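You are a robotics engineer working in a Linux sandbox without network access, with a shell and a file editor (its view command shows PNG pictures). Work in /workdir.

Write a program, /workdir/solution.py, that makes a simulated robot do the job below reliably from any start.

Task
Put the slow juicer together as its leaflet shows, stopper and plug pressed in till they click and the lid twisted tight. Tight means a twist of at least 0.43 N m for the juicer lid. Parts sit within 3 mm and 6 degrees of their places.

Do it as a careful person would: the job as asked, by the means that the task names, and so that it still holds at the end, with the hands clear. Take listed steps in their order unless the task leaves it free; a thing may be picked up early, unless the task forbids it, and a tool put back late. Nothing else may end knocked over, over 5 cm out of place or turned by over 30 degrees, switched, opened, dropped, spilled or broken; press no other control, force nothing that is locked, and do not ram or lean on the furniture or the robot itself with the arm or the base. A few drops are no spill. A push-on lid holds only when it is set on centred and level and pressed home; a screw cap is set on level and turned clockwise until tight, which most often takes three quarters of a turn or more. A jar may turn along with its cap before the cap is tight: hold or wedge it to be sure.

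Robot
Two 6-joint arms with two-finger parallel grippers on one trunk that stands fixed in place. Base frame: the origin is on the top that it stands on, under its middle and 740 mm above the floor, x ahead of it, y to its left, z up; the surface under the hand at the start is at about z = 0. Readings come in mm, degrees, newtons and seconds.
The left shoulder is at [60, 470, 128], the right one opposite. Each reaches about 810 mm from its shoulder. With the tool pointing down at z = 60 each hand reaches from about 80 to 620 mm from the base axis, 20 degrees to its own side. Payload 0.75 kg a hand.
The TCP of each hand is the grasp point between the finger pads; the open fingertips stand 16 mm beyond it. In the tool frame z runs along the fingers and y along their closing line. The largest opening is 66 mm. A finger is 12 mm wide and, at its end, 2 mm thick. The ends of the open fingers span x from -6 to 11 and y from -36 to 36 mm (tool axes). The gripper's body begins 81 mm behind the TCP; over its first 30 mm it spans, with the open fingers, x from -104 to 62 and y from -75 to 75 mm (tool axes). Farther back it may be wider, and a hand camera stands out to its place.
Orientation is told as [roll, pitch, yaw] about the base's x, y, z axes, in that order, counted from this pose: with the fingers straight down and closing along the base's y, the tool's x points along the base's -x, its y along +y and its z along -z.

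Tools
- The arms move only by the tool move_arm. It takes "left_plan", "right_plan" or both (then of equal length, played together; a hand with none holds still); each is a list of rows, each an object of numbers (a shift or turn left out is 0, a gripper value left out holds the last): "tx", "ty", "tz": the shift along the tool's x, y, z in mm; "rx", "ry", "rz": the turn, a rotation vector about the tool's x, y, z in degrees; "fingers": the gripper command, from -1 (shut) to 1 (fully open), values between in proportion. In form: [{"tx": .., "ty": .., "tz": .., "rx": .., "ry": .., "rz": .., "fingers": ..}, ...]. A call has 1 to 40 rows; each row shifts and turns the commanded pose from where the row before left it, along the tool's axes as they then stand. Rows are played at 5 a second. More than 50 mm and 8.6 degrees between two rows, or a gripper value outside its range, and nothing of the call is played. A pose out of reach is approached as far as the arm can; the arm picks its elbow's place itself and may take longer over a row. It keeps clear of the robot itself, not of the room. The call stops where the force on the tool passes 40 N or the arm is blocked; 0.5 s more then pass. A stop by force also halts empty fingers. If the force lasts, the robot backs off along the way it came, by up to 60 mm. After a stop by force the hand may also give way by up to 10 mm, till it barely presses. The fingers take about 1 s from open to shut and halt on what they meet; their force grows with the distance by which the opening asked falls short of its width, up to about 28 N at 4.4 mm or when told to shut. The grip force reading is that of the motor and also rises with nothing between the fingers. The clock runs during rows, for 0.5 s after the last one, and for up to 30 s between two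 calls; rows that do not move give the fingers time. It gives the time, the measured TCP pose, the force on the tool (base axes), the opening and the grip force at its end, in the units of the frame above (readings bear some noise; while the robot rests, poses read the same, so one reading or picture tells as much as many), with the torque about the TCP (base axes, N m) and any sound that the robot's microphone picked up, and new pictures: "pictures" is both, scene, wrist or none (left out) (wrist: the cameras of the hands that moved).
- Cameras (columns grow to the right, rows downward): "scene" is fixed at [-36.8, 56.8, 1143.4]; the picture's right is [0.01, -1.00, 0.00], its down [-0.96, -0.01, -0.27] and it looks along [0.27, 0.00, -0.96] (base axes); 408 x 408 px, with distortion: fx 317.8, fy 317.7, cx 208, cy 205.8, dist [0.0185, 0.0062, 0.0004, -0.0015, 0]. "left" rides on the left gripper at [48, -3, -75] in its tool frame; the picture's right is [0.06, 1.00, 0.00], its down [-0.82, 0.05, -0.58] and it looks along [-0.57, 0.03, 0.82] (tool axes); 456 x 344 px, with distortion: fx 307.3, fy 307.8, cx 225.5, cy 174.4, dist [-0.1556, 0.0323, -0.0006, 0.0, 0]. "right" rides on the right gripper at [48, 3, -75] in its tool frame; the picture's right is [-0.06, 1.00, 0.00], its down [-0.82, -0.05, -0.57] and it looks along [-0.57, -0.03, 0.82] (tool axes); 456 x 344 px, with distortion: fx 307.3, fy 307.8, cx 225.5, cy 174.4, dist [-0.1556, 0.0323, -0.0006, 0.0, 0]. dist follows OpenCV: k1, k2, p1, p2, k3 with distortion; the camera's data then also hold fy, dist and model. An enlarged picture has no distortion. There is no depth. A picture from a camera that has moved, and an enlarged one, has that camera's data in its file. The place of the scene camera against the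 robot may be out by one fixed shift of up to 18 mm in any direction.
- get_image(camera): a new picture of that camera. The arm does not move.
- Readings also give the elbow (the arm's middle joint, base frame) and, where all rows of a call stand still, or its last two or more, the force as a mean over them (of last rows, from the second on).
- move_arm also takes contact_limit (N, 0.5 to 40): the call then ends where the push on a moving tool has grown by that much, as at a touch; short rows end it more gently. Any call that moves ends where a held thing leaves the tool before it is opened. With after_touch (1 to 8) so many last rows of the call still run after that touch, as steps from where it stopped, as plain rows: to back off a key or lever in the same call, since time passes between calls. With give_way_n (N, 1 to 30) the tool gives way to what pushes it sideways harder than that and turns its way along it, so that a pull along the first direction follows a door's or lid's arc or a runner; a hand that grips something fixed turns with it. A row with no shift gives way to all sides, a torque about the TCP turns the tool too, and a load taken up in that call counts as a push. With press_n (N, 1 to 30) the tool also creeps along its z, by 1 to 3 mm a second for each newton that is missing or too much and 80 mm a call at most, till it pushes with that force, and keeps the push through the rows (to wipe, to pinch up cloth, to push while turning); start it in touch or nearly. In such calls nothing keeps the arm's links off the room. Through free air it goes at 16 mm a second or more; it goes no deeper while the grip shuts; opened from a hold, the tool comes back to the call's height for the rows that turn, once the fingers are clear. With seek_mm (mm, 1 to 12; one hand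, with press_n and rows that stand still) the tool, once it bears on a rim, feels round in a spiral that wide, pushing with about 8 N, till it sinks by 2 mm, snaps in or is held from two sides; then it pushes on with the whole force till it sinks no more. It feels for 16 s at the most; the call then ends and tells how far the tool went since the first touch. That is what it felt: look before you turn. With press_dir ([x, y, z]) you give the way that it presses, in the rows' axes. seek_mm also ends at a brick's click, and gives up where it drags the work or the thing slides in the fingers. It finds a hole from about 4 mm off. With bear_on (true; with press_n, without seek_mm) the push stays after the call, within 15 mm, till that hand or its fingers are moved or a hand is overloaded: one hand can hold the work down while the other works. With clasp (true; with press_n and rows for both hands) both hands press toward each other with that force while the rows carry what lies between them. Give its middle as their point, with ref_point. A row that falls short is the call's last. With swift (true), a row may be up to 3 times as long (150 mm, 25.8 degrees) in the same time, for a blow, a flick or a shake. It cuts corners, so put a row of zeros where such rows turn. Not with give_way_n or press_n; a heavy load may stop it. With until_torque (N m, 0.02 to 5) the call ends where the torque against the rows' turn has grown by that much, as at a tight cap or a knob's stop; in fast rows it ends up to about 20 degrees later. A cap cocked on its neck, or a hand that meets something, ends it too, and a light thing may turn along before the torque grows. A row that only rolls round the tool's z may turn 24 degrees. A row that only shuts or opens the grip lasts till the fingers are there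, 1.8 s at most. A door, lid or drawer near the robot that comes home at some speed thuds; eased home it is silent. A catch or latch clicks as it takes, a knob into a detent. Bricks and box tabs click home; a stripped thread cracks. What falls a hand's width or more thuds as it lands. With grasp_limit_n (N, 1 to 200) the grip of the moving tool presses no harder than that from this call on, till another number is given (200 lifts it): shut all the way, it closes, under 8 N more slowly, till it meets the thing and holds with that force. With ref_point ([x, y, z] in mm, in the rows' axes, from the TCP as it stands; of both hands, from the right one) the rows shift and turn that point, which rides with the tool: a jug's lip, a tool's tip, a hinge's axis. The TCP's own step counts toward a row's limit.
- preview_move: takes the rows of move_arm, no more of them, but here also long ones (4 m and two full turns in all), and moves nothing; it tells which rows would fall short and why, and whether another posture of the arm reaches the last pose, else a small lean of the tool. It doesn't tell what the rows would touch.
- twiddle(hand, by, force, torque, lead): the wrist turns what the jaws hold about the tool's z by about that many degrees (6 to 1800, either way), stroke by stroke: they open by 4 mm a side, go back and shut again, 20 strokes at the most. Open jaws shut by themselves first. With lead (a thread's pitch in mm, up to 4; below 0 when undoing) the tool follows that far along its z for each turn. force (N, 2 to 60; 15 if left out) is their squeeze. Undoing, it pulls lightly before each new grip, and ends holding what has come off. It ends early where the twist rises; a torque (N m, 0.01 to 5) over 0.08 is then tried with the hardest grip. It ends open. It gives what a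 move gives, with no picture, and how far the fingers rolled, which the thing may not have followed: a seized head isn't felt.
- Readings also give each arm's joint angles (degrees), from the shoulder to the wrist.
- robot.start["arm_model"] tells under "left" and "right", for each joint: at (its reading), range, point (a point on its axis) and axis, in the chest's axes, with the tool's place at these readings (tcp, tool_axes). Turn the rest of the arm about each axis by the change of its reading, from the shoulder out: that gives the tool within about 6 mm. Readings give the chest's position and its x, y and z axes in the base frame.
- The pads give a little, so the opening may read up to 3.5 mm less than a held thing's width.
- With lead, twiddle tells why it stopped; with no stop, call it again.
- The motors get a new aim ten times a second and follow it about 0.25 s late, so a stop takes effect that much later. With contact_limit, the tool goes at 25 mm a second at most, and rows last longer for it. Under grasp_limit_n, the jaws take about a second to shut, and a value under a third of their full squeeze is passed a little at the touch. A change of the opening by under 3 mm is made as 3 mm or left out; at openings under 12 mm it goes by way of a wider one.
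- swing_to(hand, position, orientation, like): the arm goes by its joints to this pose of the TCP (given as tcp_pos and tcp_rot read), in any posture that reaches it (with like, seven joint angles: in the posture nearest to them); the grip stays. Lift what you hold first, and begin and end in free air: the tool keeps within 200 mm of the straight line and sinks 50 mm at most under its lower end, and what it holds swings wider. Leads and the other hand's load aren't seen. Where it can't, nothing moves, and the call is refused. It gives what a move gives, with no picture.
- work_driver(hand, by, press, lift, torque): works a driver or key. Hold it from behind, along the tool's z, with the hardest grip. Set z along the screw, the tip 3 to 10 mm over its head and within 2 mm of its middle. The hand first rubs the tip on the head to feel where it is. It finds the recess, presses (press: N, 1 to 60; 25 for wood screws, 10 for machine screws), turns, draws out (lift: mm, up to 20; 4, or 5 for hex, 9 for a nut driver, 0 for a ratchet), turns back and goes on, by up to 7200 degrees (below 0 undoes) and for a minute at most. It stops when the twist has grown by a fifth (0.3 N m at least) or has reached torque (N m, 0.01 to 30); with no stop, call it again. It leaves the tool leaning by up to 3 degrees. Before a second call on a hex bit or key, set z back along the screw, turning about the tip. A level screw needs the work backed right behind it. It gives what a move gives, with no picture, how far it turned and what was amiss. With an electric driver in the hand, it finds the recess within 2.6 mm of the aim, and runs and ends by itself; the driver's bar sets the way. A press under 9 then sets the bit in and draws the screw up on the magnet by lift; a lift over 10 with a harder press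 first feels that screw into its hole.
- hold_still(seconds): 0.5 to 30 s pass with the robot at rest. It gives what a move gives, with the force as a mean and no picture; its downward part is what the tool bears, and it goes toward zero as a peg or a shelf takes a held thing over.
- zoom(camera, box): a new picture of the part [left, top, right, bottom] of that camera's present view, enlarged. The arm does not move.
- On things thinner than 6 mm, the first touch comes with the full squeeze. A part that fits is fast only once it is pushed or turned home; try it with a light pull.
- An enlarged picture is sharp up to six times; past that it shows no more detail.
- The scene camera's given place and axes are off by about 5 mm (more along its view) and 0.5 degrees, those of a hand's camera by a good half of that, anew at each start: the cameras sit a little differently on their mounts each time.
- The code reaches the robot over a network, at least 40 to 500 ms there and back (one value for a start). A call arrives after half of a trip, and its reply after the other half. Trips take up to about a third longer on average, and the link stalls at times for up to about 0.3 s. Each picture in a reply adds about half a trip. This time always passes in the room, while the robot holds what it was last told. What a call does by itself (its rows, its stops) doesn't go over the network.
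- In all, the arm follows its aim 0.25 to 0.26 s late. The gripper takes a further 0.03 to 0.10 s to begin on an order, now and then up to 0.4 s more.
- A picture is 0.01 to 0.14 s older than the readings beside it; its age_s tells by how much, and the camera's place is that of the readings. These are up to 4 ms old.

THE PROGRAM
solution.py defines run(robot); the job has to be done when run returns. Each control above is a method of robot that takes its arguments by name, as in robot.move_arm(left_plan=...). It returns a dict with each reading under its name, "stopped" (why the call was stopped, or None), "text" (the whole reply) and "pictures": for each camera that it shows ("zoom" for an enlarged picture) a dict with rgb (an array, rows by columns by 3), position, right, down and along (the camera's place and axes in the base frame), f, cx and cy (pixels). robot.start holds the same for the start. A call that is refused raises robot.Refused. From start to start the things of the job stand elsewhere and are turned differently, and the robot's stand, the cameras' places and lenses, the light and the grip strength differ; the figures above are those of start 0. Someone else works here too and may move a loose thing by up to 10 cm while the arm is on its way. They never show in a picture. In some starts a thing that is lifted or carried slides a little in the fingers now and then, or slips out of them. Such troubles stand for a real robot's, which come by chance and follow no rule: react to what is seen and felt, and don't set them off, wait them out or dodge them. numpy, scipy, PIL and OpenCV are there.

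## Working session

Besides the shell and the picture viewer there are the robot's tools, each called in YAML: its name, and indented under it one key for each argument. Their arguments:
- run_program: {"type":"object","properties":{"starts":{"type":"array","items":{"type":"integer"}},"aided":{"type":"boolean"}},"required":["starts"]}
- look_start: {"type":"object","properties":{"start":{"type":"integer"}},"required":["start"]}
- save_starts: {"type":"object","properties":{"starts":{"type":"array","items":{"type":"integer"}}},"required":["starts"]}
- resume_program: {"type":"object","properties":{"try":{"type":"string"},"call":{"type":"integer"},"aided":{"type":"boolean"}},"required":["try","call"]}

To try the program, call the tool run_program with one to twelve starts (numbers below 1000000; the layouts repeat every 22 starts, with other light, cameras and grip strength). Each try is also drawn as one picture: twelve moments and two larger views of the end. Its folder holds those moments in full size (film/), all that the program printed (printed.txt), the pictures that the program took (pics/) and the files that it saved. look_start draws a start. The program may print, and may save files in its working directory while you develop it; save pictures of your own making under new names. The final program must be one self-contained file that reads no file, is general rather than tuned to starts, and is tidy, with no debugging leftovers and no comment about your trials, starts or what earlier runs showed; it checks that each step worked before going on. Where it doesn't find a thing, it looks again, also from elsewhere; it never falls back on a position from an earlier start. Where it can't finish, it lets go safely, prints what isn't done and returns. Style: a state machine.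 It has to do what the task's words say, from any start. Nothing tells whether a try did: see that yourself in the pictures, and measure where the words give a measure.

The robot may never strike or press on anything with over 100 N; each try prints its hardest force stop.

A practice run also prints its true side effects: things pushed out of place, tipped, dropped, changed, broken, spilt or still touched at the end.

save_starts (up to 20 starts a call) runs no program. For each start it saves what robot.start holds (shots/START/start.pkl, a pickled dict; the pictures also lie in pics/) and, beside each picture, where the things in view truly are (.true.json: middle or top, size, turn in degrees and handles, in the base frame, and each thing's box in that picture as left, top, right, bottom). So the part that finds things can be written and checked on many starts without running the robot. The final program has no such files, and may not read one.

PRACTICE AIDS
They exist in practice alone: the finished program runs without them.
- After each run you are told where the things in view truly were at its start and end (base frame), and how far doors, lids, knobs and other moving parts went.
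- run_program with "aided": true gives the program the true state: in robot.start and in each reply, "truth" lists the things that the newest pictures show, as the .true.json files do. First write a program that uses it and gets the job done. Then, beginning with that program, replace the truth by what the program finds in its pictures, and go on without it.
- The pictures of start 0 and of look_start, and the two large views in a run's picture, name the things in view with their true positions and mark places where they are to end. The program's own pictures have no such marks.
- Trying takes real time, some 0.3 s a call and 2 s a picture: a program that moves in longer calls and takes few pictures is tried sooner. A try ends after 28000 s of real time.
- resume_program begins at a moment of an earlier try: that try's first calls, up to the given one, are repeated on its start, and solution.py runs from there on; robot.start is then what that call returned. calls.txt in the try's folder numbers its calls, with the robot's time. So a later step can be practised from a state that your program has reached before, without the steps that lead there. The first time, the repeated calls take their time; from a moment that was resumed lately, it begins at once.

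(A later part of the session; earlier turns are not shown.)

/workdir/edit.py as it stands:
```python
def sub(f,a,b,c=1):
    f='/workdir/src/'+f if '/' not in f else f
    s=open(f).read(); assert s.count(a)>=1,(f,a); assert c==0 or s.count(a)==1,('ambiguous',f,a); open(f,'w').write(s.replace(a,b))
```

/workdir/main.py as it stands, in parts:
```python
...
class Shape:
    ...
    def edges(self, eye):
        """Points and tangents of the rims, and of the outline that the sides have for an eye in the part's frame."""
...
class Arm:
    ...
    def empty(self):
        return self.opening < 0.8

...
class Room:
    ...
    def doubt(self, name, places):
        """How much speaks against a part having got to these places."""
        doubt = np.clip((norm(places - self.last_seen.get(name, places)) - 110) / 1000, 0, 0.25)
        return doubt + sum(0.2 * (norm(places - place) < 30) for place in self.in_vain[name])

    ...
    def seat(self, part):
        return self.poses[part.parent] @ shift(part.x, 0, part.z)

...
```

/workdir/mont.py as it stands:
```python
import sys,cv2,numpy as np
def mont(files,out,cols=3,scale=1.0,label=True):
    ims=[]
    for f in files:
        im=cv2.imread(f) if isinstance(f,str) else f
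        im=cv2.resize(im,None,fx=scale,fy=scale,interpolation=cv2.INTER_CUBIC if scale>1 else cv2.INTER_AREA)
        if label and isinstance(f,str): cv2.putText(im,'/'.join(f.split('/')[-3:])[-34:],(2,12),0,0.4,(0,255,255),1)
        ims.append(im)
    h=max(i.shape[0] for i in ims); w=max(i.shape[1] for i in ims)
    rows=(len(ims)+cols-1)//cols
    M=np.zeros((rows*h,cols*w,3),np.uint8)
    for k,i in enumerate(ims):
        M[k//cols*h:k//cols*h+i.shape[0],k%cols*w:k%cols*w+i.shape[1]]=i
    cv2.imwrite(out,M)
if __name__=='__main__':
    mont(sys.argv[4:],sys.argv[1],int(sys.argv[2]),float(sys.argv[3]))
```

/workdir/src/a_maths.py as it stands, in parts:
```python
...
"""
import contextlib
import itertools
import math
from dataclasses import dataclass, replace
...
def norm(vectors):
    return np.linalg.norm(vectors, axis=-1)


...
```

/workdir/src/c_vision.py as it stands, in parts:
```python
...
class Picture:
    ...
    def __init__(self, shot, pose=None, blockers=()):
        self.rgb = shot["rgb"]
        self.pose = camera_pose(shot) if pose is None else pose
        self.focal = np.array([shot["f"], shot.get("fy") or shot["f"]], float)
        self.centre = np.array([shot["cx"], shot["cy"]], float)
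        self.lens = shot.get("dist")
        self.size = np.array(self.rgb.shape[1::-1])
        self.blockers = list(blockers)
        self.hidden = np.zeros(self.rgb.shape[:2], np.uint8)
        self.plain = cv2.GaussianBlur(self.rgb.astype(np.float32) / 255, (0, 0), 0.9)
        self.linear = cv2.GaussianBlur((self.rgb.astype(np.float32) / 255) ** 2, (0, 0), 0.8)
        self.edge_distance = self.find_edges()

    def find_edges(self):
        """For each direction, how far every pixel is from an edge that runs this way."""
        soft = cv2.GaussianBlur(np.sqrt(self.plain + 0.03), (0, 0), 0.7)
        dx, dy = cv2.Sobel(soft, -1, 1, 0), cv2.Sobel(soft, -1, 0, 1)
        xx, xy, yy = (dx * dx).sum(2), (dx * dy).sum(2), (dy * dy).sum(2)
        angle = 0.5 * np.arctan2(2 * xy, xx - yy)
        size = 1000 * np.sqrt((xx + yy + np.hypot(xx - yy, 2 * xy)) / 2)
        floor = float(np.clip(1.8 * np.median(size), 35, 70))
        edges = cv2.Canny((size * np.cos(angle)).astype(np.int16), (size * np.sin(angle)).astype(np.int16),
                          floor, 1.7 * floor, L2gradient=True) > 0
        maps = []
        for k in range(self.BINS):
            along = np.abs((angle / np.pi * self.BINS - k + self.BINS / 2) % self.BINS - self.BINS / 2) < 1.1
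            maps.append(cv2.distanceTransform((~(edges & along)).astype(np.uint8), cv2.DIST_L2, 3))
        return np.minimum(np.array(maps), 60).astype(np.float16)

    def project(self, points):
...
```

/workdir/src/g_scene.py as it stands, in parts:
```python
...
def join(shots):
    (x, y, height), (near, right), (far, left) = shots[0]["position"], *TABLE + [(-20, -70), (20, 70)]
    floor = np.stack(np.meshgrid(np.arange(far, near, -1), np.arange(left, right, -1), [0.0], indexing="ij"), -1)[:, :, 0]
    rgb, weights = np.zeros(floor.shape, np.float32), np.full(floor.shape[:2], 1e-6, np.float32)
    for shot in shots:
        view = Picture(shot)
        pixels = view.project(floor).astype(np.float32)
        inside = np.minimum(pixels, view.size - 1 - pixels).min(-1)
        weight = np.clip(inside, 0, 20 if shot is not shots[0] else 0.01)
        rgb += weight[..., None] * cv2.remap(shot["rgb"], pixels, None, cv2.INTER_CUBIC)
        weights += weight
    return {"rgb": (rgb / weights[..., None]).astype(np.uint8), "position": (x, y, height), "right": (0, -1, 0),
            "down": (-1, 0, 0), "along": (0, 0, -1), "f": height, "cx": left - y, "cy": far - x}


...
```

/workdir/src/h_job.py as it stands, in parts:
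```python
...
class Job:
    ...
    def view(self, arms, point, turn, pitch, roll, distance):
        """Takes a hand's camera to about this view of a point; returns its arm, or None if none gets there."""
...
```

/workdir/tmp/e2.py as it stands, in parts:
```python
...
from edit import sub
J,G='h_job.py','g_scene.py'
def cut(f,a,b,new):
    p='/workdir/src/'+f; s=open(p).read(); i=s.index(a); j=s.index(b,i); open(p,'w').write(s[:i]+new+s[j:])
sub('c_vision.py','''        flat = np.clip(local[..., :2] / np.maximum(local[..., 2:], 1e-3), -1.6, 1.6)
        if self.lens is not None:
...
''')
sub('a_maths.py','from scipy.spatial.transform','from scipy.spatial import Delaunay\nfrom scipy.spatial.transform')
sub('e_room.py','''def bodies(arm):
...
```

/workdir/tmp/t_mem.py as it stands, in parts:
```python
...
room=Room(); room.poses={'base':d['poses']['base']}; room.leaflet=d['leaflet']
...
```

```bash
cd /workdir && sed -n 1,330p src/h_job.py
```

```text
# ---------------------------------------------------------------- the job

CALIBRATION_VIEWS = ((0, 0, 0, 260), (70, 15, 0, 250), (-70, 15, 0, 250), (150, 35, 0, 240), (0, 10, 25, 220),
                     (0, 10, -25, 220), (-150, 45, 10, 240), (100, 30, -20, 200), (-100, 30, 20, 200), (0, -12, 0, 190))
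TIGHT, TIGHTEST = 0.52, 0.66    # N m on the lid as the wrist reads it, friction allowed for: enough, and the aim
PATIENCE = 12                   # troubles with one part before the job is given up
HOPS = [(radius * math.cos(2.4 * k), radius * math.sin(2.4 * k), (0, 2, -2, 3.5, -3.5)[k % 5])
        for k, radius in enumerate(0.75 * np.sqrt(np.arange(12)))]


class Job:
    """The state machine. Each state is a method that returns the next one; Trouble leads to recover."""

    def __init__(self, robot):
        self.robot = robot
        self.arms = [Arm(robot, "right"), Arm(robot, "left")]
        self.room = Room()
        self.scene_error = np.eye(4)
        self.backdrop = None    # a picture of the scene with the parts left out
        self.calibrated = False
        self.move = None
        self.troubles = 0
        self.fastened = set()

    def run(self):
        state = self.survey
        while state:
            try:
                state = state()
            except (Trouble, self.robot.Refused) as trouble:
                print(f"{state.__name__}: {trouble}")
                self.troubles += 1
                state = getattr(trouble, "remedy", None) or self.recover
                if self.troubles >= PATIENCE:
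                    state = self.give_up if self.troubles < PATIENCE + 3 else None
        for part in PARTS:
            if part.name not in self.room.seated:
                print(f"Not done: the {part.name} is not in its place.")

    @property
    def next_part(self):
        return next((part for part in PARTS if part.name not in self.room.seated), None)

    @property
    def missing(self):
        return [part.name for part in PARTS if part.name not in self.room.poses]

    # ---- ways

    def travel(self, arm, pose, opening=None):
        """Takes the hand, with what it holds, through free air to a pose."""
        goal = arm.reach(pose, -2)
        if goal is None:
            raise Trouble(f"the {arm.side} arm does not reach there")
        arm.synchronise()
        points = hand_points(max(arm.opening, opening or 0))
        if self.move and self.move.holding and self.move.arm is arm:
            points = np.r_[points, apply(inverse(self.move.grasp), self.move.part.shape.points[::5])]
        arm.trim = np.zeros(6)
        arm.follow(self.room.route(arm, goal, points), opening)

    def park(self, but=None, place=parking):
        """Swings the arms out to the sides, where they hide nothing and are out of each other's way."""
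        for arm in self.arms:
            pose = place(arm)
            if arm is not but and norm(arm.miss(pose, FINGERTIPS)) > 40:
                self.travel(arm, pose)

    def back_off(self, arm, opening):
        """Stops pushing, opens the fingers and draws them away."""
        arm.synchronise()
        here = arm.tool()
        arm.grip(opening)
        arm.slide(here @ shift(0, 0, -25), 5)
        arm.slide(here @ BACK, 10)

    def over_shaft(self, height):
        """The right arm takes over, upright over the shaft; returns its pose with the fingertips at this height."""
        arm = self.move.arm = self.arms[0]
        self.park(but=arm)
        base = self.room.poses["base"][:3, 3]
        return standing(*base + UP * (height + FINGERTIPS[2]), bearing(base - arm.shoulder[:3, 3])) @ TOOL_DOWN

    # ---- looks

    def overview(self, unseen):
        """The scene camera's picture without the robot in it; the arms step aside for what is yet unseen."""
        eye = np.array(self.robot.start["pictures"]["scene"]["position"], float)
        self.park(place=lambda arm: least_hiding(arm, eye, unseen))
        shot = overhead(self.robot)
        picture = Picture(shot, self.scene_error @ camera_pose(shot))
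        picture.hidden[shot["rgb"].max(2) == 0] = 1
        for corners in MAST + [body for arm in self.arms for body in bodies(arm, arm.joints)]:
            picture.hide(corners)
        return picture

    def view(self, arms, point, turn, pitch, roll, distance):
        """Takes a hand's camera to about this view of a point; returns its arm, or None if none gets there."""
        arms = sorted(arms, key=lambda arm: norm(point - arm.shoulder[:3, 3]))
        for more, arm in itertools.product((0, 10, 20, 30), arms):
            pose = viewpoint(arm, point, turn, pitch + more, roll, distance)
            joints = arm.reach(pose, 3)
            if joints is not None and self.room.clearance(arm, [joints], hand_points(66)) > 35:
                self.park(but=arm)
                self.travel(arm, pose, 66)
                return arm
        return None

    def locate(self, picture, name, guess, spread):
        """The part's pose near the guess in a picture, or None if its edges and colour don't show there."""
        shape = SHAPES[name]
        found = fit([picture], shape, guess, spread, shift(*guess[:3, 3]), self.room.blockers(name))
        faint = not shape.clear and Finder(picture, self.room).colour(name, found.pose) < 0.12
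        enough = 0.6 if faint else 0.36 if shape.clear or tilt(guess) > 45 else 0.52
        return found.pose if found.support > enough else None

    def check_hold(self):
        """Finds how the part really sits in the fingers."""
        move, arm, part = self.move, self.move.arm, self.move.part
        picture, tool = arm.look(), arm.tool()
        enough, found = 0.42 if part.shape.clear else 0.55, None
        squashes = [tool @ np.diag([1, share, 1, 1]) @ inverse(move.grasp) for share in part.squashes]
        for spread in ((1, 1, 2, 2.5, 2.5, 3.5), (5, 2, 6, 7, 12, 8), (5, 2, 6, 7, 30, 8)):
            best = max(((fit([picture], part.shape, guess, spread, tool @ shift(0, 0, 12)), guess)
                        for guess in squashes), key=lambda pair: pair[0].merit)
            if not found or best[0].support > found.support + 0.15:
                found, guess = best
            if found.support > enough or arm.empty:
                break
        if found.support >= (enough if arm.empty else enough - 0.12):
            move.grasp = move.grasp @ inverse(tool) @ guess @ np.linalg.inv(found.pose) @ tool
        elif move.to_seat or arm.empty:
            raise Trouble(f"the {part.name} doesn't show in the fingers")
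        return picture

    def off_seat(self, part):
        """How far the part is beside and above its seat, and how much it is tilted."""
        off = inverse(self.room.seat(part)) @ self.room.poses[part.name]
        return norm(off[:2, 3]), off[2, 3], tilt(off)

    # ---- states: finding

    def survey(self):
        """The scene camera finds the base and the loose parts; where one is missing, the arms step aside."""
        room, unseen, sightings = self.room, np.ones(len(WORKSPACE)), []
        unchecked = [name for name, pose in room.poses.items()
                     if name != "base" and apply(pose, SHAPES[name].points)[:, 2].min() < 8]
        for _ in range(3):
            picture = self.overview(unseen)
            unseen[picture.holds(WORKSPACE)] /= 20
            finder = Finder(picture, room, self.backdrop)
            if "base" not in room.poses and not self.find_base(finder):
                continue
            picture.hide(apply(room.leaflet, SHEET))
            self.follow_base(picture)
            for name in [name for name in unchecked if finder.in_view(name, room.poses[name])]:
                unchecked.remove(name)
                score, room.poses[name] = finder.confirm(name, room.poses[name])
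                if score < (SURE if name in room.strayed else LIKELY):
                    del room.poses[name]
            sightings += finder.sightings(self.missing, table_points(*TABLE, 4), toppled=self.calibrated)
            room.adopt(sightings, SURE)
            if all(map(self.maybe_seated, self.missing)):
                break
        if "base" not in room.poses:
            raise Trouble("the scene camera doesn't find the base")
        room.adopt([seen for seen in sightings if not self.maybe_seated(seen[1])], POSSIBLE)
        if self.calibrated and not self.backdrop:
            self.backdrop = picture
            for shape, pose in room.blockers():
                picture.hide(apply(pose, shape.points))
        return self.choose if self.calibrated else self.calibrate

    def maybe_seated(self, name):
        """Whether the part that is due was last seen over its seat, and hasn't been looked for there in vain."""
        room, part = self.room, self.next_part
        if name != part.name or name not in room.last_seen:
            return False
        seat, last = room.seat(part)[:3, 3], room.last_seen[name]
        return norm((last - seat)[:2]) < 70 and last[2] > seat[2] - 5 and room.doubt(name, seat) < 0.1 + 0.2 * (self.troubles > 4)

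    def find_base(self, finder):
        """Finds the base, whose size also tells the scene camera's height, and the leaflet behind it."""
        score, pose = finder.candidates("base", [np.eye(4)], table_points((150, -350), (600, 250), 4))[0]
        if score < 0.55:
            return False
        pose = pose @ spin(2, 180 * (pose[1, 0] > 0))
        pose = fit([finder.picture], SHAPES["base"], pose, (5, 5, 12, 0, 0, 1)).pose
        self.scene_error = shift(0, 0, -pose[2, 3])
        finder.picture.pose = self.scene_error @ finder.picture.pose
        self.room.poses["base"] = self.scene_error @ pose
        leaflet = finder.leaflet()
        if leaflet is not None:
            self.room.leaflet = leaflet
        return True

    def follow_base(self, picture):
        """If the base has been moved, notes where it and the parts on it are now."""
        room, base = self.room, self.room.poses["base"]
        still, found = (fit([picture], SHAPES["base"], base, spread, blockers=room.blockers("base"))
                        for spread in ((0.1, 0.1, 0, 0, 0, 0.05), (40, 40, 0, 0, 0, 6)))
        if found.support > max(0.55, still.support + 0.13):
            print("survey: the base has been moved")
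            room.shift(found.pose @ inverse(base), ("base", *room.seated))
            self.calibrated = self.move is not None

    def calibrate(self):
        """Each hand's camera sees the base from several sides, which tells the errors of its arm."""
        room, base_shape = self.room, SHAPES["base"]
        for arm, spread in zip(self.arms, ((15, 15, 1), (0.1, 0.1, 0.02))):
            start, sightings = room.poses["base"], []
            for view in CALIBRATION_VIEWS:
                base = room.poses["base"]
                if not self.view([arm], apply(base, (0, 0, 90)), *view):
                    continue
                picture, blockers = arm.look(), room.blockers("base")
                doubt = np.array([18, 18, 8, 2.5, 2.5, 3]) * (1 if len(sightings) < 3 else 0.4)
                found = fit([picture], base_shape, base, doubt, base @ shift(0, 0, 100), blockers, 5)
                found = fit([picture], base_shape, found.pose, (3, 3, 3, 1, 1, 1), blockers=blockers)
                if found.support > 0.55:
                    sightings.append(sighting(arm.joints, picture, found))
                    change = adjust(arm, start, spread, sightings) @ inverse(base)
                    room.shift(change, list(room.poses))
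                    room.leaflet, self.scene_error = change @ room.leaflet, change @ self.scene_error
            if len(sightings) < 5:
                raise Trouble(f"the {arm.side} hand's camera doesn't find the base")
        self.calibrated = True
        return self.survey

    def search(self):
        """The hands' cameras look for a part that the scene camera doesn't find: at its seat, then all round."""
        room, part = self.room, self.next_part
        seat, base, sightings = room.seat(part), room.poses["base"], []
        if self.maybe_seated(part.name):
            room.poses[part.name] = seat
            return self.inspect
        spots = apply(base, [(x, y, 0) for x in (-330, -140, 140, 330) for y in (-150, 150)] + [(0, 0, 0), (330, 330, 0)])
        for spot in sorted(spots, key=lambda spot: norm(spot - room.last_seen.get(part.name, base[:3, 3]))):
            arm = self.view(self.arms, spot, 20 * (self.troubles % 3 - 1), 0, 0, 400)
            if arm:
                sightings += Finder(arm.look(), room).sightings([part.name], room.resting_spots(), toppled=True)
                room.adopt(sightings, SURE)
            if part.name in room.poses:
                return self.inspect
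        room.adopt(sightings, POSSIBLE)
        if part.name not in room.poses:
            raise Trouble(f"the {part.name} is nowhere to be seen")
        return self.inspect

    def inspect(self):
        """A hand's camera looks from three sides at a part that has strayed or sits badly, to see how it rests."""
        room, part, finders = self.room, self.next_part, []
        seat, guesses = room.seat(part), [room.poses[part.name]]
        middle = apply(guesses[0], (0, 0, part.shape.height / 2))
        for turn in (-110, 0, 110, 55, -55, 165):
            arm = len(finders) < 3 and self.view(self.arms, middle, turn + 20 * (self.troubles % 3 - 1), 0, 0, 230)
            if arm:
                finders.append(Finder(arm.look(), room))
        room.strayed.discard(part.name)
        if not finders:
            return self.choose
        if norm((seat[:3, 3] - middle)[:2]) < 50:
            guesses += [shift(0, 0, share * (part.drop + part.entry)) @ seat for share in (0, 0.3, 0.6, 0.9)]
        room.lose(part.name)
        spots = room.resting_spots()
        score, pose = best_rest(finders, part.name, spots[norm((spots - middle)[:, :2]) < 50], guesses)
        if score < 0.52 - 0.05 * len(finders):
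            raise Trouble(f"the {part.name} is not where it seemed to be", self.search if self.troubles % 2 else None)
        room.in_vain[part.name].clear()
        room.poses[part.name], room.last_seen[part.name] = pose, pose[:3, 3]
        state = self.judge()
        return self.choose if state in (None, self.click) else state

    # ---- states: carrying

    def choose(self):
        part = self.next_part
        if part is None:
            self.park()
            return None
        if part.name not in self.room.poses:
            return self.search
        if part.name in self.room.strayed:
            return self.inspect
        move = plan(self.room, self.arms, part)
        if move is None:
            self.room.lose(part.name)
            raise Trouble(f"no arm can take the {part.name}")
        self.move = move
        move.touch_up = part.name in STANDING_FREE and "drum" in self.room.seated and self.off_seat(part)[0] < 10
        return self.approach

    def approach(self):
        """Takes the hand near the part and has a close look at it."""
        move, arm, part = self.move, self.move.arm, self.move.part
        self.park(but=arm)
        self.travel(arm, move.source @ move.grasp @ BACK, part.opening)
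        move.source = self.room.poses[part.name] = self.look_at_source()
        return self.judge() or self.grasp

    def look_at_source(self):
        """Where the hand's camera now sees the part that is to be taken; where it was, if a neighbour hides it."""
        move, part, picture = self.move, self.move.part, self.move.arm.look()
        points, toppled = apply(move.source, part.shape.points), tilt(move.source) > 45
        on_table = move.source[2, 3] < 5 and not toppled
        if on_table and picture.sees(points, self.room.blockers(part.name)).sum() < 0.4 * picture.sees(points, ()).sum():
            return move.source
        turn = 8 if toppled else 0.3    # from so near, the drum's spouts hardly show
        spread = (7, 7, 1.5, 0.5, 0.5, turn) if on_table else (3, 3, 2, 3, 3, turn)
        pose = self.locate(picture, part.name, move.source, spread)
        if pose is None:
            self.room.lose(part.name)
            raise Trouble(f"the {part.name} is not where it was")
        self.room.last_seen[part.name] = pose[:3, 3]
        return levelled(pose) if on_table else pose

    def grasp(self):
        move, arm, part = self.move, self.move.arm, self.move.part
        pose = move.source @ move.grasp
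        clear = apply(move.source, part.shape.points)[:, 2].max() - apply(pose, FINGERTIPS)[2] + 5
        before = pose
        if part.offset and 45 < tilt(move.source) < 135:
            before = shift(*move.source[:3, 2] * (part.shape.height - part.tips + 6)) @ pose
        arm.slide(shift(0, 0, clear + 14) @ before)
        arm.line_up(before, FINGERTIPS, clear, 1.5)
        if norm((self.look_at_source() - move.source)[:2, 3]) > 4:
            raise Trouble(f"the {part.name} has moved")
        if arm.sink(before, FINGERTIPS, 5) > 4:
            raise Trouble(f"the fingers meet something above the {part.name}")
        if before is not pose:
```

```bash
cd /workdir && sed -n 331,610p src/h_job.py
```

```text
            arm.correct(pose)
        arm.settle(pose, FINGERTIPS, 1.2)
        in_cup = part.name == "sieve" and move.source[2, 3] > 50     # squashed foam would push the cup aside
        arm.grip(0, 5 if in_cup else part.squeeze)
        move.grasp, move.holding = inverse(move.source) @ arm.tool(), True
        del self.room.poses[part.name]
        self.fastened.discard(part.name)
        arm.rise(10 if move.touch_up else 30)
        if in_cup:
            arm.grip(0)
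        return self.carry

    def carry(self):
        move, arm, part = self.move, self.move.arm, self.move.part
        self.check_hold()
        if not move.touch_up:
            cost, move.target = best_turn(self.room, arm, part, move.target, move.grasp, move.entry + 22)
            if cost == np.inf:
                return self.put_aside
            if move.to_seat and part.name in BUNGS:
                self.find_socket()
            else:
                self.travel(arm, move.tool(move.entry + 22))
                self.check_hold()
        arm.sounds = ""
        return self.lower

    def find_socket(self):
        """The drum has some play on the base, so the camera looks past the held bung to see where its socket is."""
        room, move, arm, part = self.room, self.move, self.move.arm, self.move.part
        pose = move.tool()
        pose[:3, 3] = apply(room.poses["drum"], (part.x, 0, Drum.SOCKET)) - pose[:3, :3] @ (10, 0, 76)
        self.travel(arm, pose)
        picture = self.check_hold()
        picture.hide(apply(room.poses["drum"] @ shift(-1.1 * part.x), box_points((-38, -25, 0), (38, 25, 45))))
        found = fit([picture], SHAPES["spouts"], room.poses["drum"], (1.2, 1.2, 0.2, 0.1, 0.1, 1.2),
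                    blockers=room.blockers("drum") + [(part.shape, arm.tool() @ inverse(move.grasp))])
        if found.support > 0.4 and found.seen > 0.15:
            room.poses["drum"] = found.pose
        move.target[:2, 3] = room.seat(part)[:2, 3]
        arm.slide(move.tool(move.entry + 38))
        arm.slide(move.tool(move.entry + 18))

    def lower(self):
        """Lowers the part gently; where it comes to rest on an edge, lifts it and tries a little to the side."""
        move, arm, part = self.move, self.move.arm, self.move.part
        height = move.entry
        for x, y, turn in HOPS[:None if move.to_seat and not move.touch_up else 1]:
            place = shift(x, y) @ move.target @ spin(2, turn * part.shape.keyed)
            arm.line_up(place @ move.grasp, move.foot, height + 3, 0.4)
            way = {"seal": self.onto_shaft, "auger": self.turn_in}.get(part.name) if move.to_seat else None
            height = way(place @ move.grasp) if way else arm.sink(place @ move.grasp, move.foot, near=3)
            if height < (6 if part.name in BUNGS else 3) or not move.to_seat or move.touch_up:
                return self.release
            arm.rise(16)
            self.check_hold()
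        move.setbacks += 1
        raise Trouble(f"the {part.name} stays {height:.0f} mm above its place")

    def onto_shaft(self, pose):
        """Lowers the squashed seal only till the shaft's end spreads it; deeper, the grip would cock it."""
        move, arm = self.move, self.move.arm
        widest = arm.opening + 1.3
        height = arm.sink(pose, move.foot, 2, widest=widest)
        if arm.opening > widest or height < 4:
            move.target = shift(0, 0, height) @ move.target
        return move.height()

    def turn_in(self, pose):
        """Lowers the auger, and turns it to and fro under a light push till its socket takes the six-sided shaft."""
        move, arm = self.move, self.move.arm
        start = arm.sink(pose, move.foot, near=18)
        for turn in [0] + [6] * 6 + [-6] * 12 if 3 < start < 18 else ():
            move.target = move.target @ spin(2, turn)
            arm.bear_down(move.tool(), move.foot, 6)
            if move.height() < start - 4:
                arm.bear_down(move.tool(), move.foot, 0)
                return arm.sink(move.tool(), move.foot, near=3)
        return move.height()

    def release(self):
        """Lets go; a bung is first pushed as far as the grip bears."""
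        move, arm, part = self.move, self.move.arm, self.move.part
        if move.to_seat and part.name in BUNGS:
            self.press_till(self.clicked, (10, 14))
        if part.name == "sieve":
            arm.grip(0, 5)      # the foam has to be round again before it fits the cup
            with contextlib.suppress(Trouble):
                arm.sink(move.tool((2.5 - part.drop) * move.to_seat), move.foot, 2.5, near=5)
        move.holding, self.room.last_seen[part.name] = False, move.target[:3, 3]
        self.room.poses[part.name] = shift(0, 0, -part.drop * (move.to_seat and part.name != "seal")) @ move.target
        self.back_off(arm, part.opening)
        if part.name in BUNGS and self.clicked():
            self.fastened.add(part.name)
        return self.verify if move.to_seat else self.choose

    def put_aside(self):
        """Sets a part that doesn't get to its target down on another spot of the table, or where it was."""
        move, arm, part = self.move, self.move.arm, self.move.part
        spots = [spot for spot in free_spots(self.room, part, move.source[:3, 3]) if norm((spot - move.target)[:2, 3]) > 90]
        turns = (best_turn(self.room, arm, part, spot, move.grasp, 45, 15) for spot in spots)
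        move.target, move.to_seat = next((pose for cost, pose in turns if cost < 15), move.source), False
        self.travel(arm, move.tool(45))
        arm.come_down(move.tool(), move.foot, 27, 2.0)
        move.holding, self.room.last_seen[part.name] = False, move.target[:3, 3]
        self.back_off(arm, part.opening)
        raise Trouble(f"the {part.name} has to be taken anew")

    # ---- states: fastening

    def clicked(self):
        return "snap" in self.move.arm.sounds

    def press_till(self, home, forces):
        """Presses harder and harder till a test says that the part is home; returns the test's last word."""
        for force in forces:
            if home():
                break
            self.move.arm.press(force)
        return home()

    def click(self):
        """Presses a bung that hasn't clicked yet home with the shut fingertips."""
        arm, part = self.move.arm, self.move.part
        pose = arm.tool()
        corner = FINGERTIPS + (np.clip(-60 * pose[2, 0], -5, 5), 0, 0)
        top = np.r_[self.room.poses[part.name][:2, 3], self.room.seat(part)[2, 3] + part.shape.height]
        pose = shift(*top - apply(pose, corner) - 2 * UP) @ pose
        arm.slide(shift(0, 0, 26) @ pose, opening=0)
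        arm.come_down(pose, corner, 11, 0.8)
        self.press_till(self.clicked, (10, 14, 18, 22, 26, 30, 30))
        self.back_off(arm, 0)
        if not self.clicked():
            raise Trouble(f"the {part.name} doesn't click")
        self.fastened.add(part.name)
        return self.verify

    def push_seal(self):
        """The fingertips straddle the shaft and push the seal down to the drum's floor, its higher side first."""
        part, seal = self.next_part, self.room.poses["seal"]
        height = part.z + part.shape.height + 2
        pose = self.over_shaft(height)
        slope = seal[:, 2] if tilt(seal) > 4 else pose[:, 0]
        pose = pose @ spin(2, (bearing(pose[:, 1]) - bearing(slope) + 90) % 180 - 90) @ shift(-FINGERTIPS[0])
        arm, top = self.move.arm, apply(seal, (0, 0, part.shape.height))[2] + 0.2 * tilt(seal)
        clear = max(top, Base.SHAFT) + 4 - height
        self.travel(arm, shift(0, 0, clear + 22) @ pose, 13)
        arm.come_down(pose, FINGERTIPS, clear, 0.4)
        home = self.press_till(lambda: arm.miss(pose, FINGERTIPS)[2] > -1, (12, 16, 20, 23, 26, 28, 30))
        arm.press(24)
        self.room.poses["seal"] = shift(0, 0, max(0, -arm.miss(pose, FINGERTIPS)[2])) @ self.room.seat(part)
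        self.back_off(arm, 30)
        if not home:
            raise Trouble("the seal doesn't go down the shaft", self.verify)
        self.fastened.add("seal")
        return self.verify

    def tighten(self):
        """Takes the lid by its chute and turns it clockwise, stroke by stroke, till the wrist reads that it is tight."""
        pose = self.over_shaft(self.next_part.z + 52)
        arm, axis, most = self.move.arm, (0, 0, FINGERTIPS[2]), 0.0
        beside_chute = pose @ shift(55, 0, -55)
        self.travel(arm, beside_chute, 66)
        arm.slide(shift(0, 0, 16) @ pose, 8)
        arm.come_down(pose, axis, 5, 1.0)
        straight = arm.aim[5]
        for stroke in range(5):
            arm.roll(-150 - arm.aim[5])
            arm.settle(pose, axis)
            arm.grip(0)
            turned, slipped, torque, peak = 0, 0, 0.0, 0.0
            while peak < TIGHTEST and slipped < 4 and turned < 290:
                step = 3 if max(most, peak) > 0.25 else 12
                turned, torque = turned + step, arm.roll(step)
                slipped, peak = (slipped + 1) * (peak > max(torque, 0.25)), max(peak, torque)
            most = max(most, peak)
            arm.roll(-2 * torque)
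            arm.grip(66)
            if most >= max(TIGHT, TIGHTEST - 0.05 * stroke):
                break
        arm.roll(straight - arm.aim[5])
        arm.slide(beside_chute, 8)
        if most < TIGHT:
            raise Trouble(f"the lid takes only {most:.2f} N m")
        self.fastened.add("lid")
        return self.verify

    # ---- states: checking

    def judge(self):
        """The state that follows for a part seen at its seat; None if it has to be taken and put in anew."""
        part = self.next_part
        beside, above, slant = self.off_seat(part)
        if part.name == "seal" and beside < 5 and above < Base.SHAFT - part.z + 1 and slant < 40:
            home = part.name in self.fastened and above < 4 and slant < 4.5 + self.troubles
            return self.accept if home else self.push_seal
        if part.name in self.fastened:
            return self.accept if beside < 5 and abs(above) < 5 else None
        fasten = {"stopper": self.click, "plug": self.click, "lid": self.tighten}.get(part.name)
        if fasten:
            return fasten if beside < 3.5 and -4 < above < part.drop + 5 and slant < 8 - 4 * (part.name == "lid") else None
        play = 3.5
        if part.name in STANDING_FREE:
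            play = 2.8 if "drum" in self.room.seated else 2.4 if part.name == "sieve" else 1.7
        return self.accept if beside < play + 0.3 * self.troubles and abs(above) < 4.5 and slant < 4 else None

    def verify(self):
        """Looks at the part that the hand has just let go."""
        room, part = self.room, self.next_part
        slant = 12 if part.name == "seal" else 2
        spread = (2, 2, 2.5 + slant / 6, slant, slant, 1.5 * part.shape.keyed)
        pose = self.locate(self.move.arm.look(), part.name, room.poses[part.name], spread)
        if pose is None:
            raise Trouble(f"the {part.name} doesn't show in its place", self.inspect)
        room.poses[part.name] = pose
        state = self.judge()
        if state == self.accept or state and part.name not in self.fastened:
            return state
        if part.name not in STANDING_FREE:
            room.strayed.add(part.name)
        complaint = "the {} is {:.1f} mm beside and {:.1f} mm above its place, tilted by {:.0f} degrees"
        raise Trouble(complaint.format(part.name, *self.off_seat(part)), state or (None if self.troubles else self.choose))

    def accept(self):
        """Counts the part as seated. The sieve is light, so it is looked at again after the presses beside it."""
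        room, part = self.room, self.next_part
        seat = room.seat(part)
        if part.name in STANDING_FREE:
            seat[:2, 3] = (seat + room.poses[part.name])[:2, 3] / 2
        room.poses[part.name] = seat
        room.seated.add(part.name)
        room.seated -= {"plug": {"sieve"}, "pusher": {"sieve", "pulp cup"}}.get(part.name, set())
        self.troubles = 0
        return self.choose

    # ---- states: when something has gone wrong

    def recover(self):
        """Goes on with a part that is still in the fingers; else clears the hand and looks at everything again."""
        move = self.move
        for arm in self.arms:
            arm.synchronise()
        if move and move.holding:
            move.arm.grip(0, move.part.squeeze)
        if move and move.holding and not move.arm.empty:
            move.setbacks += 1
            if move.touch_up:
                return self.release
            over_seat = norm(move.arm.miss(move.tool(), move.foot)[:2]) < 15
            with contextlib.suppress(Trouble):
                move.arm.rise(float(np.clip((move.entry + 22 - move.height()) * over_seat, 10, 90)))
            return self.carry if move.to_seat and move.setbacks < 3 else self.put_aside
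        if move and move.holding:
            self.room.last_seen[move.part.name], move.holding = apply(move.arm.tool(), move.foot), False
        if move:
            move.arm.grip(max(move.part.opening, move.arm.opening))
            if self.room.clearance(move.arm, [move.arm.joints], hand_points(66)) < 25:
                with contextlib.suppress(Trouble):
                    move.arm.rise(40)
        return self.survey

    def give_up(self):
        """Sets down what is held and clears the hands."""
        for arm in self.arms:
            arm.synchronise()
        if self.move and self.move.holding and not self.move.arm.empty:
            return self.put_aside
        self.park()
        return None


def run(robot):
    Job(robot).run()
```

```bash
cd /workdir && cat dev.py tmp/sol_dev.py exp13.py tmp/t_mem.py t_base.py; cat solution.py; free -m; nproc
```

```text
import main, os, time, sys, functools
from dbg import *
SHORT={v:k for k,v in FULL.items()}
def r1(v): return '['+' '.join('%.1f'%x for x in np.ravel(v))+']'
def say(*a): open('log.txt','a').write(' '.join(str(x) for x in a)+'\n')
class Spy:
    def __init__(s,r): s._r=r; s.start=r.start; s.Refused=r.Refused; s.n=0; s.truth={}; s.job=None; s.t=0; s.take(r.start); s.fill()
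    def fill(s):
        s.start=dict(s.start); s.start['pictures']=dict(s.start.get('pictures') or {})
        for c in('scene','left','right'):
            if c not in s.start['pictures']: s.start['pictures'][c]=s.get_image(camera=c)['pictures'][c]
    def take(s,r):
        for t in r.get('truth') or []:
            n=SHORT.get(t['name'],t['name']); o=s.truth.get(n); m=s.job and s.job.move
            if n in FULL and o and (norm(np.array(t['centre'])-o['ref'])>1.8) and not (m and m.part.name==n and m.holding): say('    [%d] MOVED'%s.n,n,r1(o['ref']),r1(t['centre']),t['tilt']); o=None
            t['ref']=t['centre'] if o is None or (m and m.part.name==n and m.holding) else o['ref']; s.truth[n]=t
    def __getattr__(s,name):
        def f(**k):
            r=getattr(s._r,name)(**k); s.n+=1; s.take(r); s.t=r.get('time_s',s.t)
            if r.get('heard') or r.get('stopped'): say('    [%d]'%s.n,r.get('heard'),r.get('stopped'))
            return r
        return f
def tr(spy,n):
    t=spy.truth.get(n); return t and 'T%s z%.0f tilt %s yaw %.0f'%(r1(t['centre'][:2]),t['foot_top_z'][0],t['tilt'],t['yaw'])
class Dev(Job):
    cache=True; k=0; resumed=False
    def save(s,tag,pic,items,text='',k=2):
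        s.k+=1; cv2.imwrite(f'd{s.k:03d}_{tag.replace(" ","")}.jpg',draw(pic,items,text=text,k=k),[1,80])
    def key(s): return '/workdir/tmp/cal3_%s.pkl'%'_'.join('%.0f'%v for v in s.robot.start['pictures']['scene']['position'])
    def survey(s):
        if s.robot.start['time_s']>5 and not s.calibrated:
            c=pickle.load(open(s.key(),'rb')); s.load(c); s.robot.get_image(camera='scene'); s.room.poses={'base':c['base']}; gone=True
            for p in PARTS[::-1]:
                t=s.robot.truth.get(p.name)
                if t is not None and (p.name in s.unseated or t['foot_top_z'][0]<8): continue
                if t is None and gone: continue
                gone=False; s.room.seated.add(p.name)
            for p in PARTS:
                if p.name in s.room.seated: s.room.poses[p.name]=s.room.seat(p)
            say('resumed',s.room.seated)
        return Job.survey(s)
    unseated=()
    def load(s,c):
        for a,e in zip(s.arms,c['errors']): a.calibrate(e)
        s.scene_error=c['scene_error']; s.room.leaflet=c['leaflet']; s.calibrated=True; s.C=c['C']
    def calibrate(s):
        if s.cache and os.path.exists(s.key()):
            c=pickle.load(open(s.key(),'rb')); s.room.shift(c['base']@inverse(s.room.poses['base']),list(s.room.poses)); s.load(c); return s.survey
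        nxt=Job.calibrate(s); B=s.room.poses['base']
        if 'base' in s.robot.truth: s.C=tpose(s.robot.truth['base'])@inverse(B)
        say(' off',r1(B[:2,3]-(s.C@B)[:2,3]),'yaw %.1f'%bearing(s.C[:,0]),*[r1(a.errors) for a in s.arms])
        pickle.dump(dict(errors=[a.errors for a in s.arms],base=B,C=s.C,scene_error=s.scene_error,leaflet=s.room.leaflet),open(s.key(),'wb')); return nxt
PU=[]
def PUSH(arm):
    t='P '+' '.join(PU); PU.clear(); return t
def install(job,spy):
    fit0=main.fit; job.fits=[]
    def fit1(pics,shape,guess,spread,frame=None,blockers=(),tries=3):
        f=fit0(pics,shape,guess,spread,frame,blockers,tries); job.fits.append((pics[0],shape,guess,f)); del job.fits[:-20]; return f
    main.fit=fit1
    def wrap_(obj,name,after):
        f=getattr(obj,name)
        @functools.wraps(f)
        def g(*a,**k):
            job.fits.clear() if name in('locate','check_hold') else 0
            b=job.move and job.move.grasp.copy()
            try: r=f(*a,**k)
            except Exception as e:
                if name=='check_hold' and job.fits: after(None,a,k,b)
                raise
            after(r,a,k,b); return r
        setattr(obj,name,g)
    def mid(n,P): return r1(apply(job.C@P,(0,0,SHAPES[n].height/2))[:2])+' z%.1f'%P[2,3]
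    def a_locate(r,a,k,b):
        pic,shape,guess,f=job.fits[-1]; job.save(a[1]+'_look',pic,[(shape,f.pose,(0,255,0))],'%.2f'%f.support)
        say('  look',a[1],'' if r is not None else 'FAILED','sup %.2f seen %.2f col %.2f'%(f.support,f.seen,Finder(pic,job.room).colour(a[1],f.pose)),r1(f.pose[:3,3]-a[2][:3,3]),'at',mid(a[1],f.pose),'tilt %.1f'%tilt(f.pose),tr(spy,a[1])); keep('look',a[1],pic,f.pose,guess=guess,spread=a[3])
    def a_hold(r,a,k,b):
        m=job.move; pic,shape,guess,f=max(job.fits[-len(m.part.squashes):],key=lambda t:t[3].merit); job.save(m.part.name+'_hold',pic,[(shape,f.pose,(0,255,0))],'%.2f'%f.support)
        P=m.arm.tool()@inverse(m.grasp)
        say('  hold sup %.2f seen %.2f k %.2f n %d'%(f.support,f.seen,np.linalg.det(guess),len(job.fits)),r1(unscrew(shift(0,0,-12)@inverse(m.grasp)@b@shift(0,0,12))),'open',m.arm.opening,'tilt %.1f'%tilt(P),'at',mid(m.part.name,P),tr(spy,m.part.name))
        keep('hold',m.part.name,pic,f.pose,grasp=b)
    def keep(kind,name,pic,pose,**more):
        pickle.dump(dict(kind=kind,name=name,rgb=pic.rgb,cam=pic.pose,focal=pic.focal,centre=pic.centre,lens=pic.lens,fingers=(pic.blockers[0][0].half*2,pic.blockers[0][1]),pose=pose,poses=dict(job.room.poses),seated=set(job.room.seated),truth=dict(spy.truth),C=job.C,**more),open('p%03d.pkl'%job.k,'wb'))
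    def a_drum(r,a,k,b):
        pic,shape,G,g=job.fits[-1]; job.save('spouts',pic,[(shape,g.pose,(0,255,0))],'%.2f'%g.support); m=job.move; B=job.room.poses['base']
        say('     spouts sup %.2f seen %.2f'%(g.support,g.seen),r1((g.pose-B)[:2,3]),'yaw %.1f'%(bearing(g.pose[:,0])-bearing(B[:,0])),'socket',r1(apply(job.C,m.target[:3,3])[:2]),tr(spy,'drum'))
    wrap_(job,'find_socket',a_drum)
    wrap_(job,'locate',a_locate); wrap_(job,'check_hold',a_hold)
    sight0,adopt0=Finder.sightings,Room.adopt
    def sight1(F,names,spots,toppled):
        names=list(names); t0=time.time(); r=sight0(F,names,spots,toppled); R=job.room
        def dist(n,P):
            t=spy.truth.get(n); return norm(apply(job.C@P,(0,0,SHAPES[n].height/2))[:2]-t['centre'][:2]) if t else -1
        if names: say('  sight',toppled,'%.0fs'%(time.time()-t0),' '.join('%s:%.2f/%.2f'%(n,max([s for s,m,P in r if m==n and dist(n,P)<30]+[0]),max([s for s,m,P in r if m==n and dist(n,P)>=30]+[0])) for n in names))
        pic=F.picture; rgb=pic.rgb; pic.rgb=(rgb*(1-.4*pic.hidden[...,None])).astype(np.uint8)
        best=[max([x for x in r if x[1]==n],key=by_score) for n in names if any(x[1]==n for x in r)]
        job.save('find',pic,[(SHAPES[n],p,(0,255,0)) for n,p in R.poses.items()]+[(SHAPES[n],p,(255,255,0) if s>SURE else (0,0,255)) for s,n,p in best],k=1 if pic.size[0]>600 else 2); pic.rgb=rgb
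        if names: pickle.dump(dict(kind='find',names=names,rgb=pic.rgb,cam=pic.pose,focal=pic.focal,centre=pic.centre,lens=pic.lens,hidden=pic.hidden,poses=dict(R.poses),seated=set(R.seated),leaflet=R.leaflet,truth=dict(spy.truth),C=job.C),open('f%03d.pkl'%job.k,'wb'))
        return r
    def adopt1(R,S,least):
        before=set(R.poses); adopt0(R,S,least); new=set(R.poses)-before
        if least<SURE and (new or job.missing) or new and job.calibrated: say('  adopt',least,'missing',job.missing,*['\n    %s at %s tilt %.0f %s'%(n,mid(n,R.poses[n]),tilt(R.poses[n]),tr(spy,n)) for n in new])
    Finder.sightings,Room.adopt=sight1,adopt1
    rest0=main.best_rest
    def rest1(Fs,name,spots,rough):
        t0=time.time(); r=rest0(Fs,name,spots,rough); P=r[1]
        for F in Fs: job.save(name+'_inspect',F.picture,[(SHAPES[name],P,(0,255,0))] if P is not None else [],'%.2f'%r[0]); keep('inspect',name,F.picture,P,spots=spots,rough=rough)
        say('  inspect',name,len(Fs),'%.2f'%r[0],P is not None and (mid(name,P),round(tilt(P))),tr(spy,name),'%.0fs'%(time.time()-t0)); return r
    main.best_rest=rest1
    for arm in job.arms:
        def a_motion(name,arm=arm):
            def after(r,a,k,b):
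                m=job.move
                if name=='bear_down' and a[2]==0 or name=='sink' and sys._getframe(2).f_code.co_name in('come_down','line_up'): return
                if m and m.holding: say('   [%d]'%spy.n,'come_down' if sys._getframe(2).f_code.co_name in('lower','onto_shaft','turn_in') and name=='sink' else name,a[2:] if name=='bear_down' else '','%.1f'%(r or 0),'foot',r1(-arm.miss(m.tool(),m.foot)),'tilt %.1f'%tilt(arm.tool()@inverse(m.grasp)),r1(arm.reply[arm.side+'_force']),arm.opening,PUSH(arm))
                else: say('   [%d]'%spy.n,'come_down',r1(-arm.miss(a[0],a[1])),PUSH(arm))
            return after
        for name in('come_down','bear_down','sink'): wrap_(arm,name,a_motion(name))
        def a_press(r,a,k,b,arm=arm): say('   [%d] press'%spy.n,a[0],'tips',r1(apply(arm.tool(),FINGERTIPS)-job.room.seat(job.move.part)[:3,3]),'elbow %.0f'%arm.joints[2],r1(arm.reply[arm.side+'_force']),arm.opening)
        def a_roll(r,a,k,b,arm=arm):
            if r>0.2 or a[0]<0: say('   [%d] roll %.0f'%(spy.n,a[0]),r,'q6 %.0f'%arm.joints[5],tr(spy,'lid'))
        wrap_(arm,'press',a_press); wrap_(arm,'roll',a_roll)
        def pushing(point,arm=arm,f=arm.pushing):
            v=f(point); L=sys._getframe(1).f_locals; PU.append('%.0f/%.1f'%(v,-arm.miss(L['pose'],point)[2])); return v
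        arm.pushing=pushing
    def state(name):
        f=getattr(job,name)
        @functools.wraps(f)
        def g():
            m=job.move
            if name=='approach': say('==',m.part.name,m.arm.side,'lean %.0f cost %.1f'%(180-tilt(m.grasp),m.cost),'' if m.to_seat else 'RELAY '+r1(m.target[:2,3]),'TOUCHUP'*bool(m.touch_up),'call',spy.n,'t %.0f real %.0f'%(spy.t,time.time()-T0))
            elif name not in('choose','grasp','carry','lower','release','verify','accept'): say(' >',name,'call',spy.n,'t %.0f real %.0f'%(spy.t,time.time()-T0))
            if name=='choose' and job.until and job.until in job.room.seated: return None
            try: return f()
            except Exception as e: say(' TROUBLE',name,e); raise
        setattr(job,name,g)
    for name in STATES:
        if hasattr(job,name): state(name)
    main.print=lambda *a: (say(' PRINT',*a) if str(a[0]).startswith(('verify:','survey: the base')) and len(a)==2 or a[0]=='survey: the base has been moved' else 0,print(*a))
STATES='survey calibrate choose approach grasp carry lower release click tighten verify accept recover level_seal push_seal search inspect put_aside give_up'.split()
def run(robot,**opt):
    global T0; T0=time.time()
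    spy=Spy(robot); job=spy.job=Dev(spy); job.C=np.eye(4); job.until=None; job.__dict__.update(opt); install(job,spy)
    try: job.run()
    finally:
        spy.get_image(camera='scene'); say('END t %.0f real %.0f calls %d'%(spy.t,time.time()-T0,spy.n))
        for n in FULL: say('  ',n,tr(spy,n))
import sys; sys.path.insert(0,'/workdir')
from dev import run
# full job with one made-up slip per listed part (practice only)
from dev import *
def run(robot,names=None,seed=0,**opt):
    import dev; dev.T0=time.time()
    spy=Spy(robot); job=spy.job=Dev(spy); job.C=np.eye(4); job.until=None; job.__dict__.update(opt); install(job,spy)
    rng=np.random.default_rng(int(abs(10*spy.start['pictures']['scene']['position'][1]))+seed); todo=set(names or [p.name for p in PARTS if rng.random()<{'pulp cup':.15,'juice cup':.15,'drum':.2,'auger':.7,'lid':.6,'hopper':.6,'cage':.5,'pusher':.5}.get(p.name,.3)])
    for arm in job.arms:
        def play(rows,arm=arm,f=arm.play,**o):
            m=job.move
            if m and m.holding and m.arm is arm and m.part.name in todo and sys._getframe(2).f_code.co_name=='travel' and len(rows)>6:
                todo.discard(m.part.name); k=int(rng.integers(1,min(18,max(3,int(len(rows)*.7))))); rows=[dict(r) for r in rows[:k+3]]
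                rows[k]['fingers']=min(66,arm.opening+14)/33-1; arm.exact=False; f(rows); arm.grip(0); t=spy.truth.get(m.part.name)
                say('#### SLIP',m.part.name,'row',k,'hand',r1(arm.tool()[:3,3])); arm.lose_track(); raise Trouble('made-up slip')
            return f(rows,**o)
        arm.play=play
    def give_up():
        p=job.next_part; say('#### GAVE UP',p.name); job.troubles=0; job.room.seated.add(p.name); job.room.poses.setdefault(p.name,shift(3000))
        if job.move.holding: job.move.arm.synchronise(); job.move.arm.grip(66); job.move.holding=False
        return job.survey if p.name not in('drum','juice cup','lid') else None
    job.give_up=give_up
    try: job.run()
    finally:
        spy.get_image(camera='scene'); say('END t %.0f real %.0f calls %d'%(spy.t,time.time()-dev.T0,spy.n))
        for n in FULL: say('  ',n,tr(spy,n))
import sys; sys.path.insert(0,'/workdir')
import resource,tracemalloc
def rss(t): print(t,'max %d MB'%(resource.getrusage(resource.RUSAGE_SELF).ru_maxrss/1024),'traced',[round(x/1e6) for x in tracemalloc.get_traced_memory()],flush=True); tracemalloc.reset_peak()
from t_base import *
tracemalloc.start(); rss('import')
d,pic=load('runs/048_start47/f001.pkl'); rss('picture')
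room=Room(); room.poses={'base':d['poses']['base']}; room.leaflet=d['leaflet']
F=Finder(pic,room,pic); rss('finder')
F=Finder(pic,room)
shot=dict(rgb=np.zeros((408,408,3),np.uint8),position=(-36,56,1143),right=(0,-1,0),down=(-.96,0,-.27),along=(.27,0,-.96),f=317,cx=208,cy=205,dist=[.01,.006,0,0,0])
t=time.time(); join([shot]*7); rss('join %.1f'%(time.time()-t))
for n in('pulp cup','drum','plug'):
    t=time.time(); F.sightings([n],table_points(*TABLE,4),True); rss(n+' %.1f'%(time.time()-t))
t=time.time(); fit([pic],SHAPES['base'],room.poses['base'],(40,40,0,0,0,6)); rss('fit %.1f'%(time.time()-t))
from dbg import *
import glob,sys,time
def load(f):
    d=pickle.load(open(f,'rb')); P=d['cam']
    pic=Picture(dict(rgb=d['rgb'],f=d['focal'][0],fy=d['focal'][1],cx=d['centre'][0],cy=d['centre'][1],dist=d['lens']),P)
    if 'hidden' in d: pic.hidden=d['hidden']
    return d,pic
if __name__=='__main__':
  rng=np.random.default_rng(0); seen=set()
  for f in sorted(glob.glob('runs/02[4-8]*/f*.pkl')):
    d,pic=load(f); key=(f.split('/')[1],len(d['seated']))
    if key in seen or pic.size[0]<600: continue
    seen.add(key); out=[]
    for mag in(0,4,20,70):
        B=d['poses']['base']; a=rng.uniform(0,6.3); G=shift(mag*np.cos(a),mag*np.sin(a))@B@spin(2,rng.normal()*min(mag,10)/2); ch=G@inverse(B)
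        bl=[(SHAPES[n],ch@p if n in d['seated'] else p) for n,p in d['poses'].items() if n!='base']
        s=fit([pic],SHAPES['base'],G,(.5,.5,0,0,0,.3),blockers=bl); m=fit([pic],SHAPES['base'],G,(40,40,0,0,0,6),blockers=bl)
        e=unscrew(inverse(B)@m.pose); out.append('%d: s%.2f m%.2f seen%.2f e(%.1f %.1f %.1f)'%(mag,s.support,m.support,m.seen,e[0],e[1],e[5]))
    print(key,' | '.join(out),flush=True)
import sys; sys.path.insert(0,'/workdir')
from exp13 import run
               total        used        free      shared  buff/cache   available
Mem:            3984         389        3477          13         371        3594
Swap:              0           0           0
2
```

```bash
cd /workdir && cat > tmp/e1.py <<'EOF'
import sys; sys.path.insert(0,'/workdir')
from edit import sub
sub('c_vision.py','''        self.linear = cv2.GaussianBlur((self.rgb.astype(np.float32) / 255) ** 2, (0, 0), 0.8)
        self.edge_distance = self.find_edges()

    def find_edges(self):
''','''        self.linear = cv2.GaussianBlur((self.rgb.astype(np.float32) / 255) ** 2, (0, 0), 0.8)

    @functools.cached_property
    def edge_distance(self):
''')
sub('c_vision.py','''        maps = []
        for k in range(self.BINS):''','''        maps = np.empty((self.BINS, *edges.shape), np.float16)
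        for k in range(self.BINS):''')
sub('c_vision.py','''            maps.append(cv2.distanceTransform((~(edges & along)).astype(np.uint8), cv2.DIST_L2, 3))
        return np.minimum(np.array(maps), 60).astype(np.float16)
''','''            maps[k] = np.minimum(cv2.distanceTransform((~(edges & along)).astype(np.uint8), cv2.DIST_L2, 3), 60)
        return maps
''')
sub('a_maths.py','import contextlib\n','import contextlib\nimport functools\n')
sub('g_scene.py','''        pixels = view.project(floor).astype(np.float32)
        inside = np.minimum(pixels, view.size - 1 - pixels).min(-1)
''','''        pixels = np.concatenate([view.project(band).astype(np.float32) for band in np.array_split(floor, 20)])
        inside = np.minimum(pixels, view.size.astype(np.float32) - 1 - pixels).min(-1)
''')
sub('h_job.py','''        return norm((last - seat)[:2]) < 70 and last[2] > seat[2] - 5 and room.doubt(name, seat) < 0.1 + 0.2 * (self.troubles > 4)
''','''        over_seat = norm((last - seat)[:2]) < 70 and last[2] > seat[2] - 5
        return over_seat and room.doubt(name, seat) < 0.1 + 0.2 * (self.troubles > 4)
''')
EOF
python tmp/e1.py && ./build.sh && python lint.py; python tmp/t_mem.py
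```

```text
unused local arc in __init__
unused local x in __init__
unused local random in route
unused globals set()
unused attrs {'remedy'}
long []
import max 101 MB traced [0, 0]
picture max 149 MB traced [35, 51]
finder max 183 MB traced [55, 85]
join 1.3 max 262 MB traced [56, 150]
pulp cup 4.2 max 296 MB traced [86, 181]
drum 13.1 max 301 MB traced [86, 134]
plug 7.1 max 301 MB traced [86, 134]
fit 0.3 max 301 MB traced [86, 120]
```

```bash
cd /workdir && python mont.py tmp/m.jpg 3 0.55 runs/049_start53/d040*.jpg runs/049_start53/d041*.jpg runs/049_start53/d042*.jpg; grep -n "inspect plug" runs/049_start53/log.txt
```

```text
82:  inspect plug 3 0.65 ('[237.8 49.4] z-2.7', 6) T[244.0 93.0] z29 tilt 1 yaw 128 8s
116:  inspect plug 3 0.55 ('[362.2 -144.0] z124.0', 6) T[363.0 -144.0] z126 tilt 174 yaw -96 11s
330:  inspect plug 3 0.37 ('[359.5 -144.2] z123.5', 13) T[362.0 -144.0] z117 tilt 114 yaw -80 12s
```

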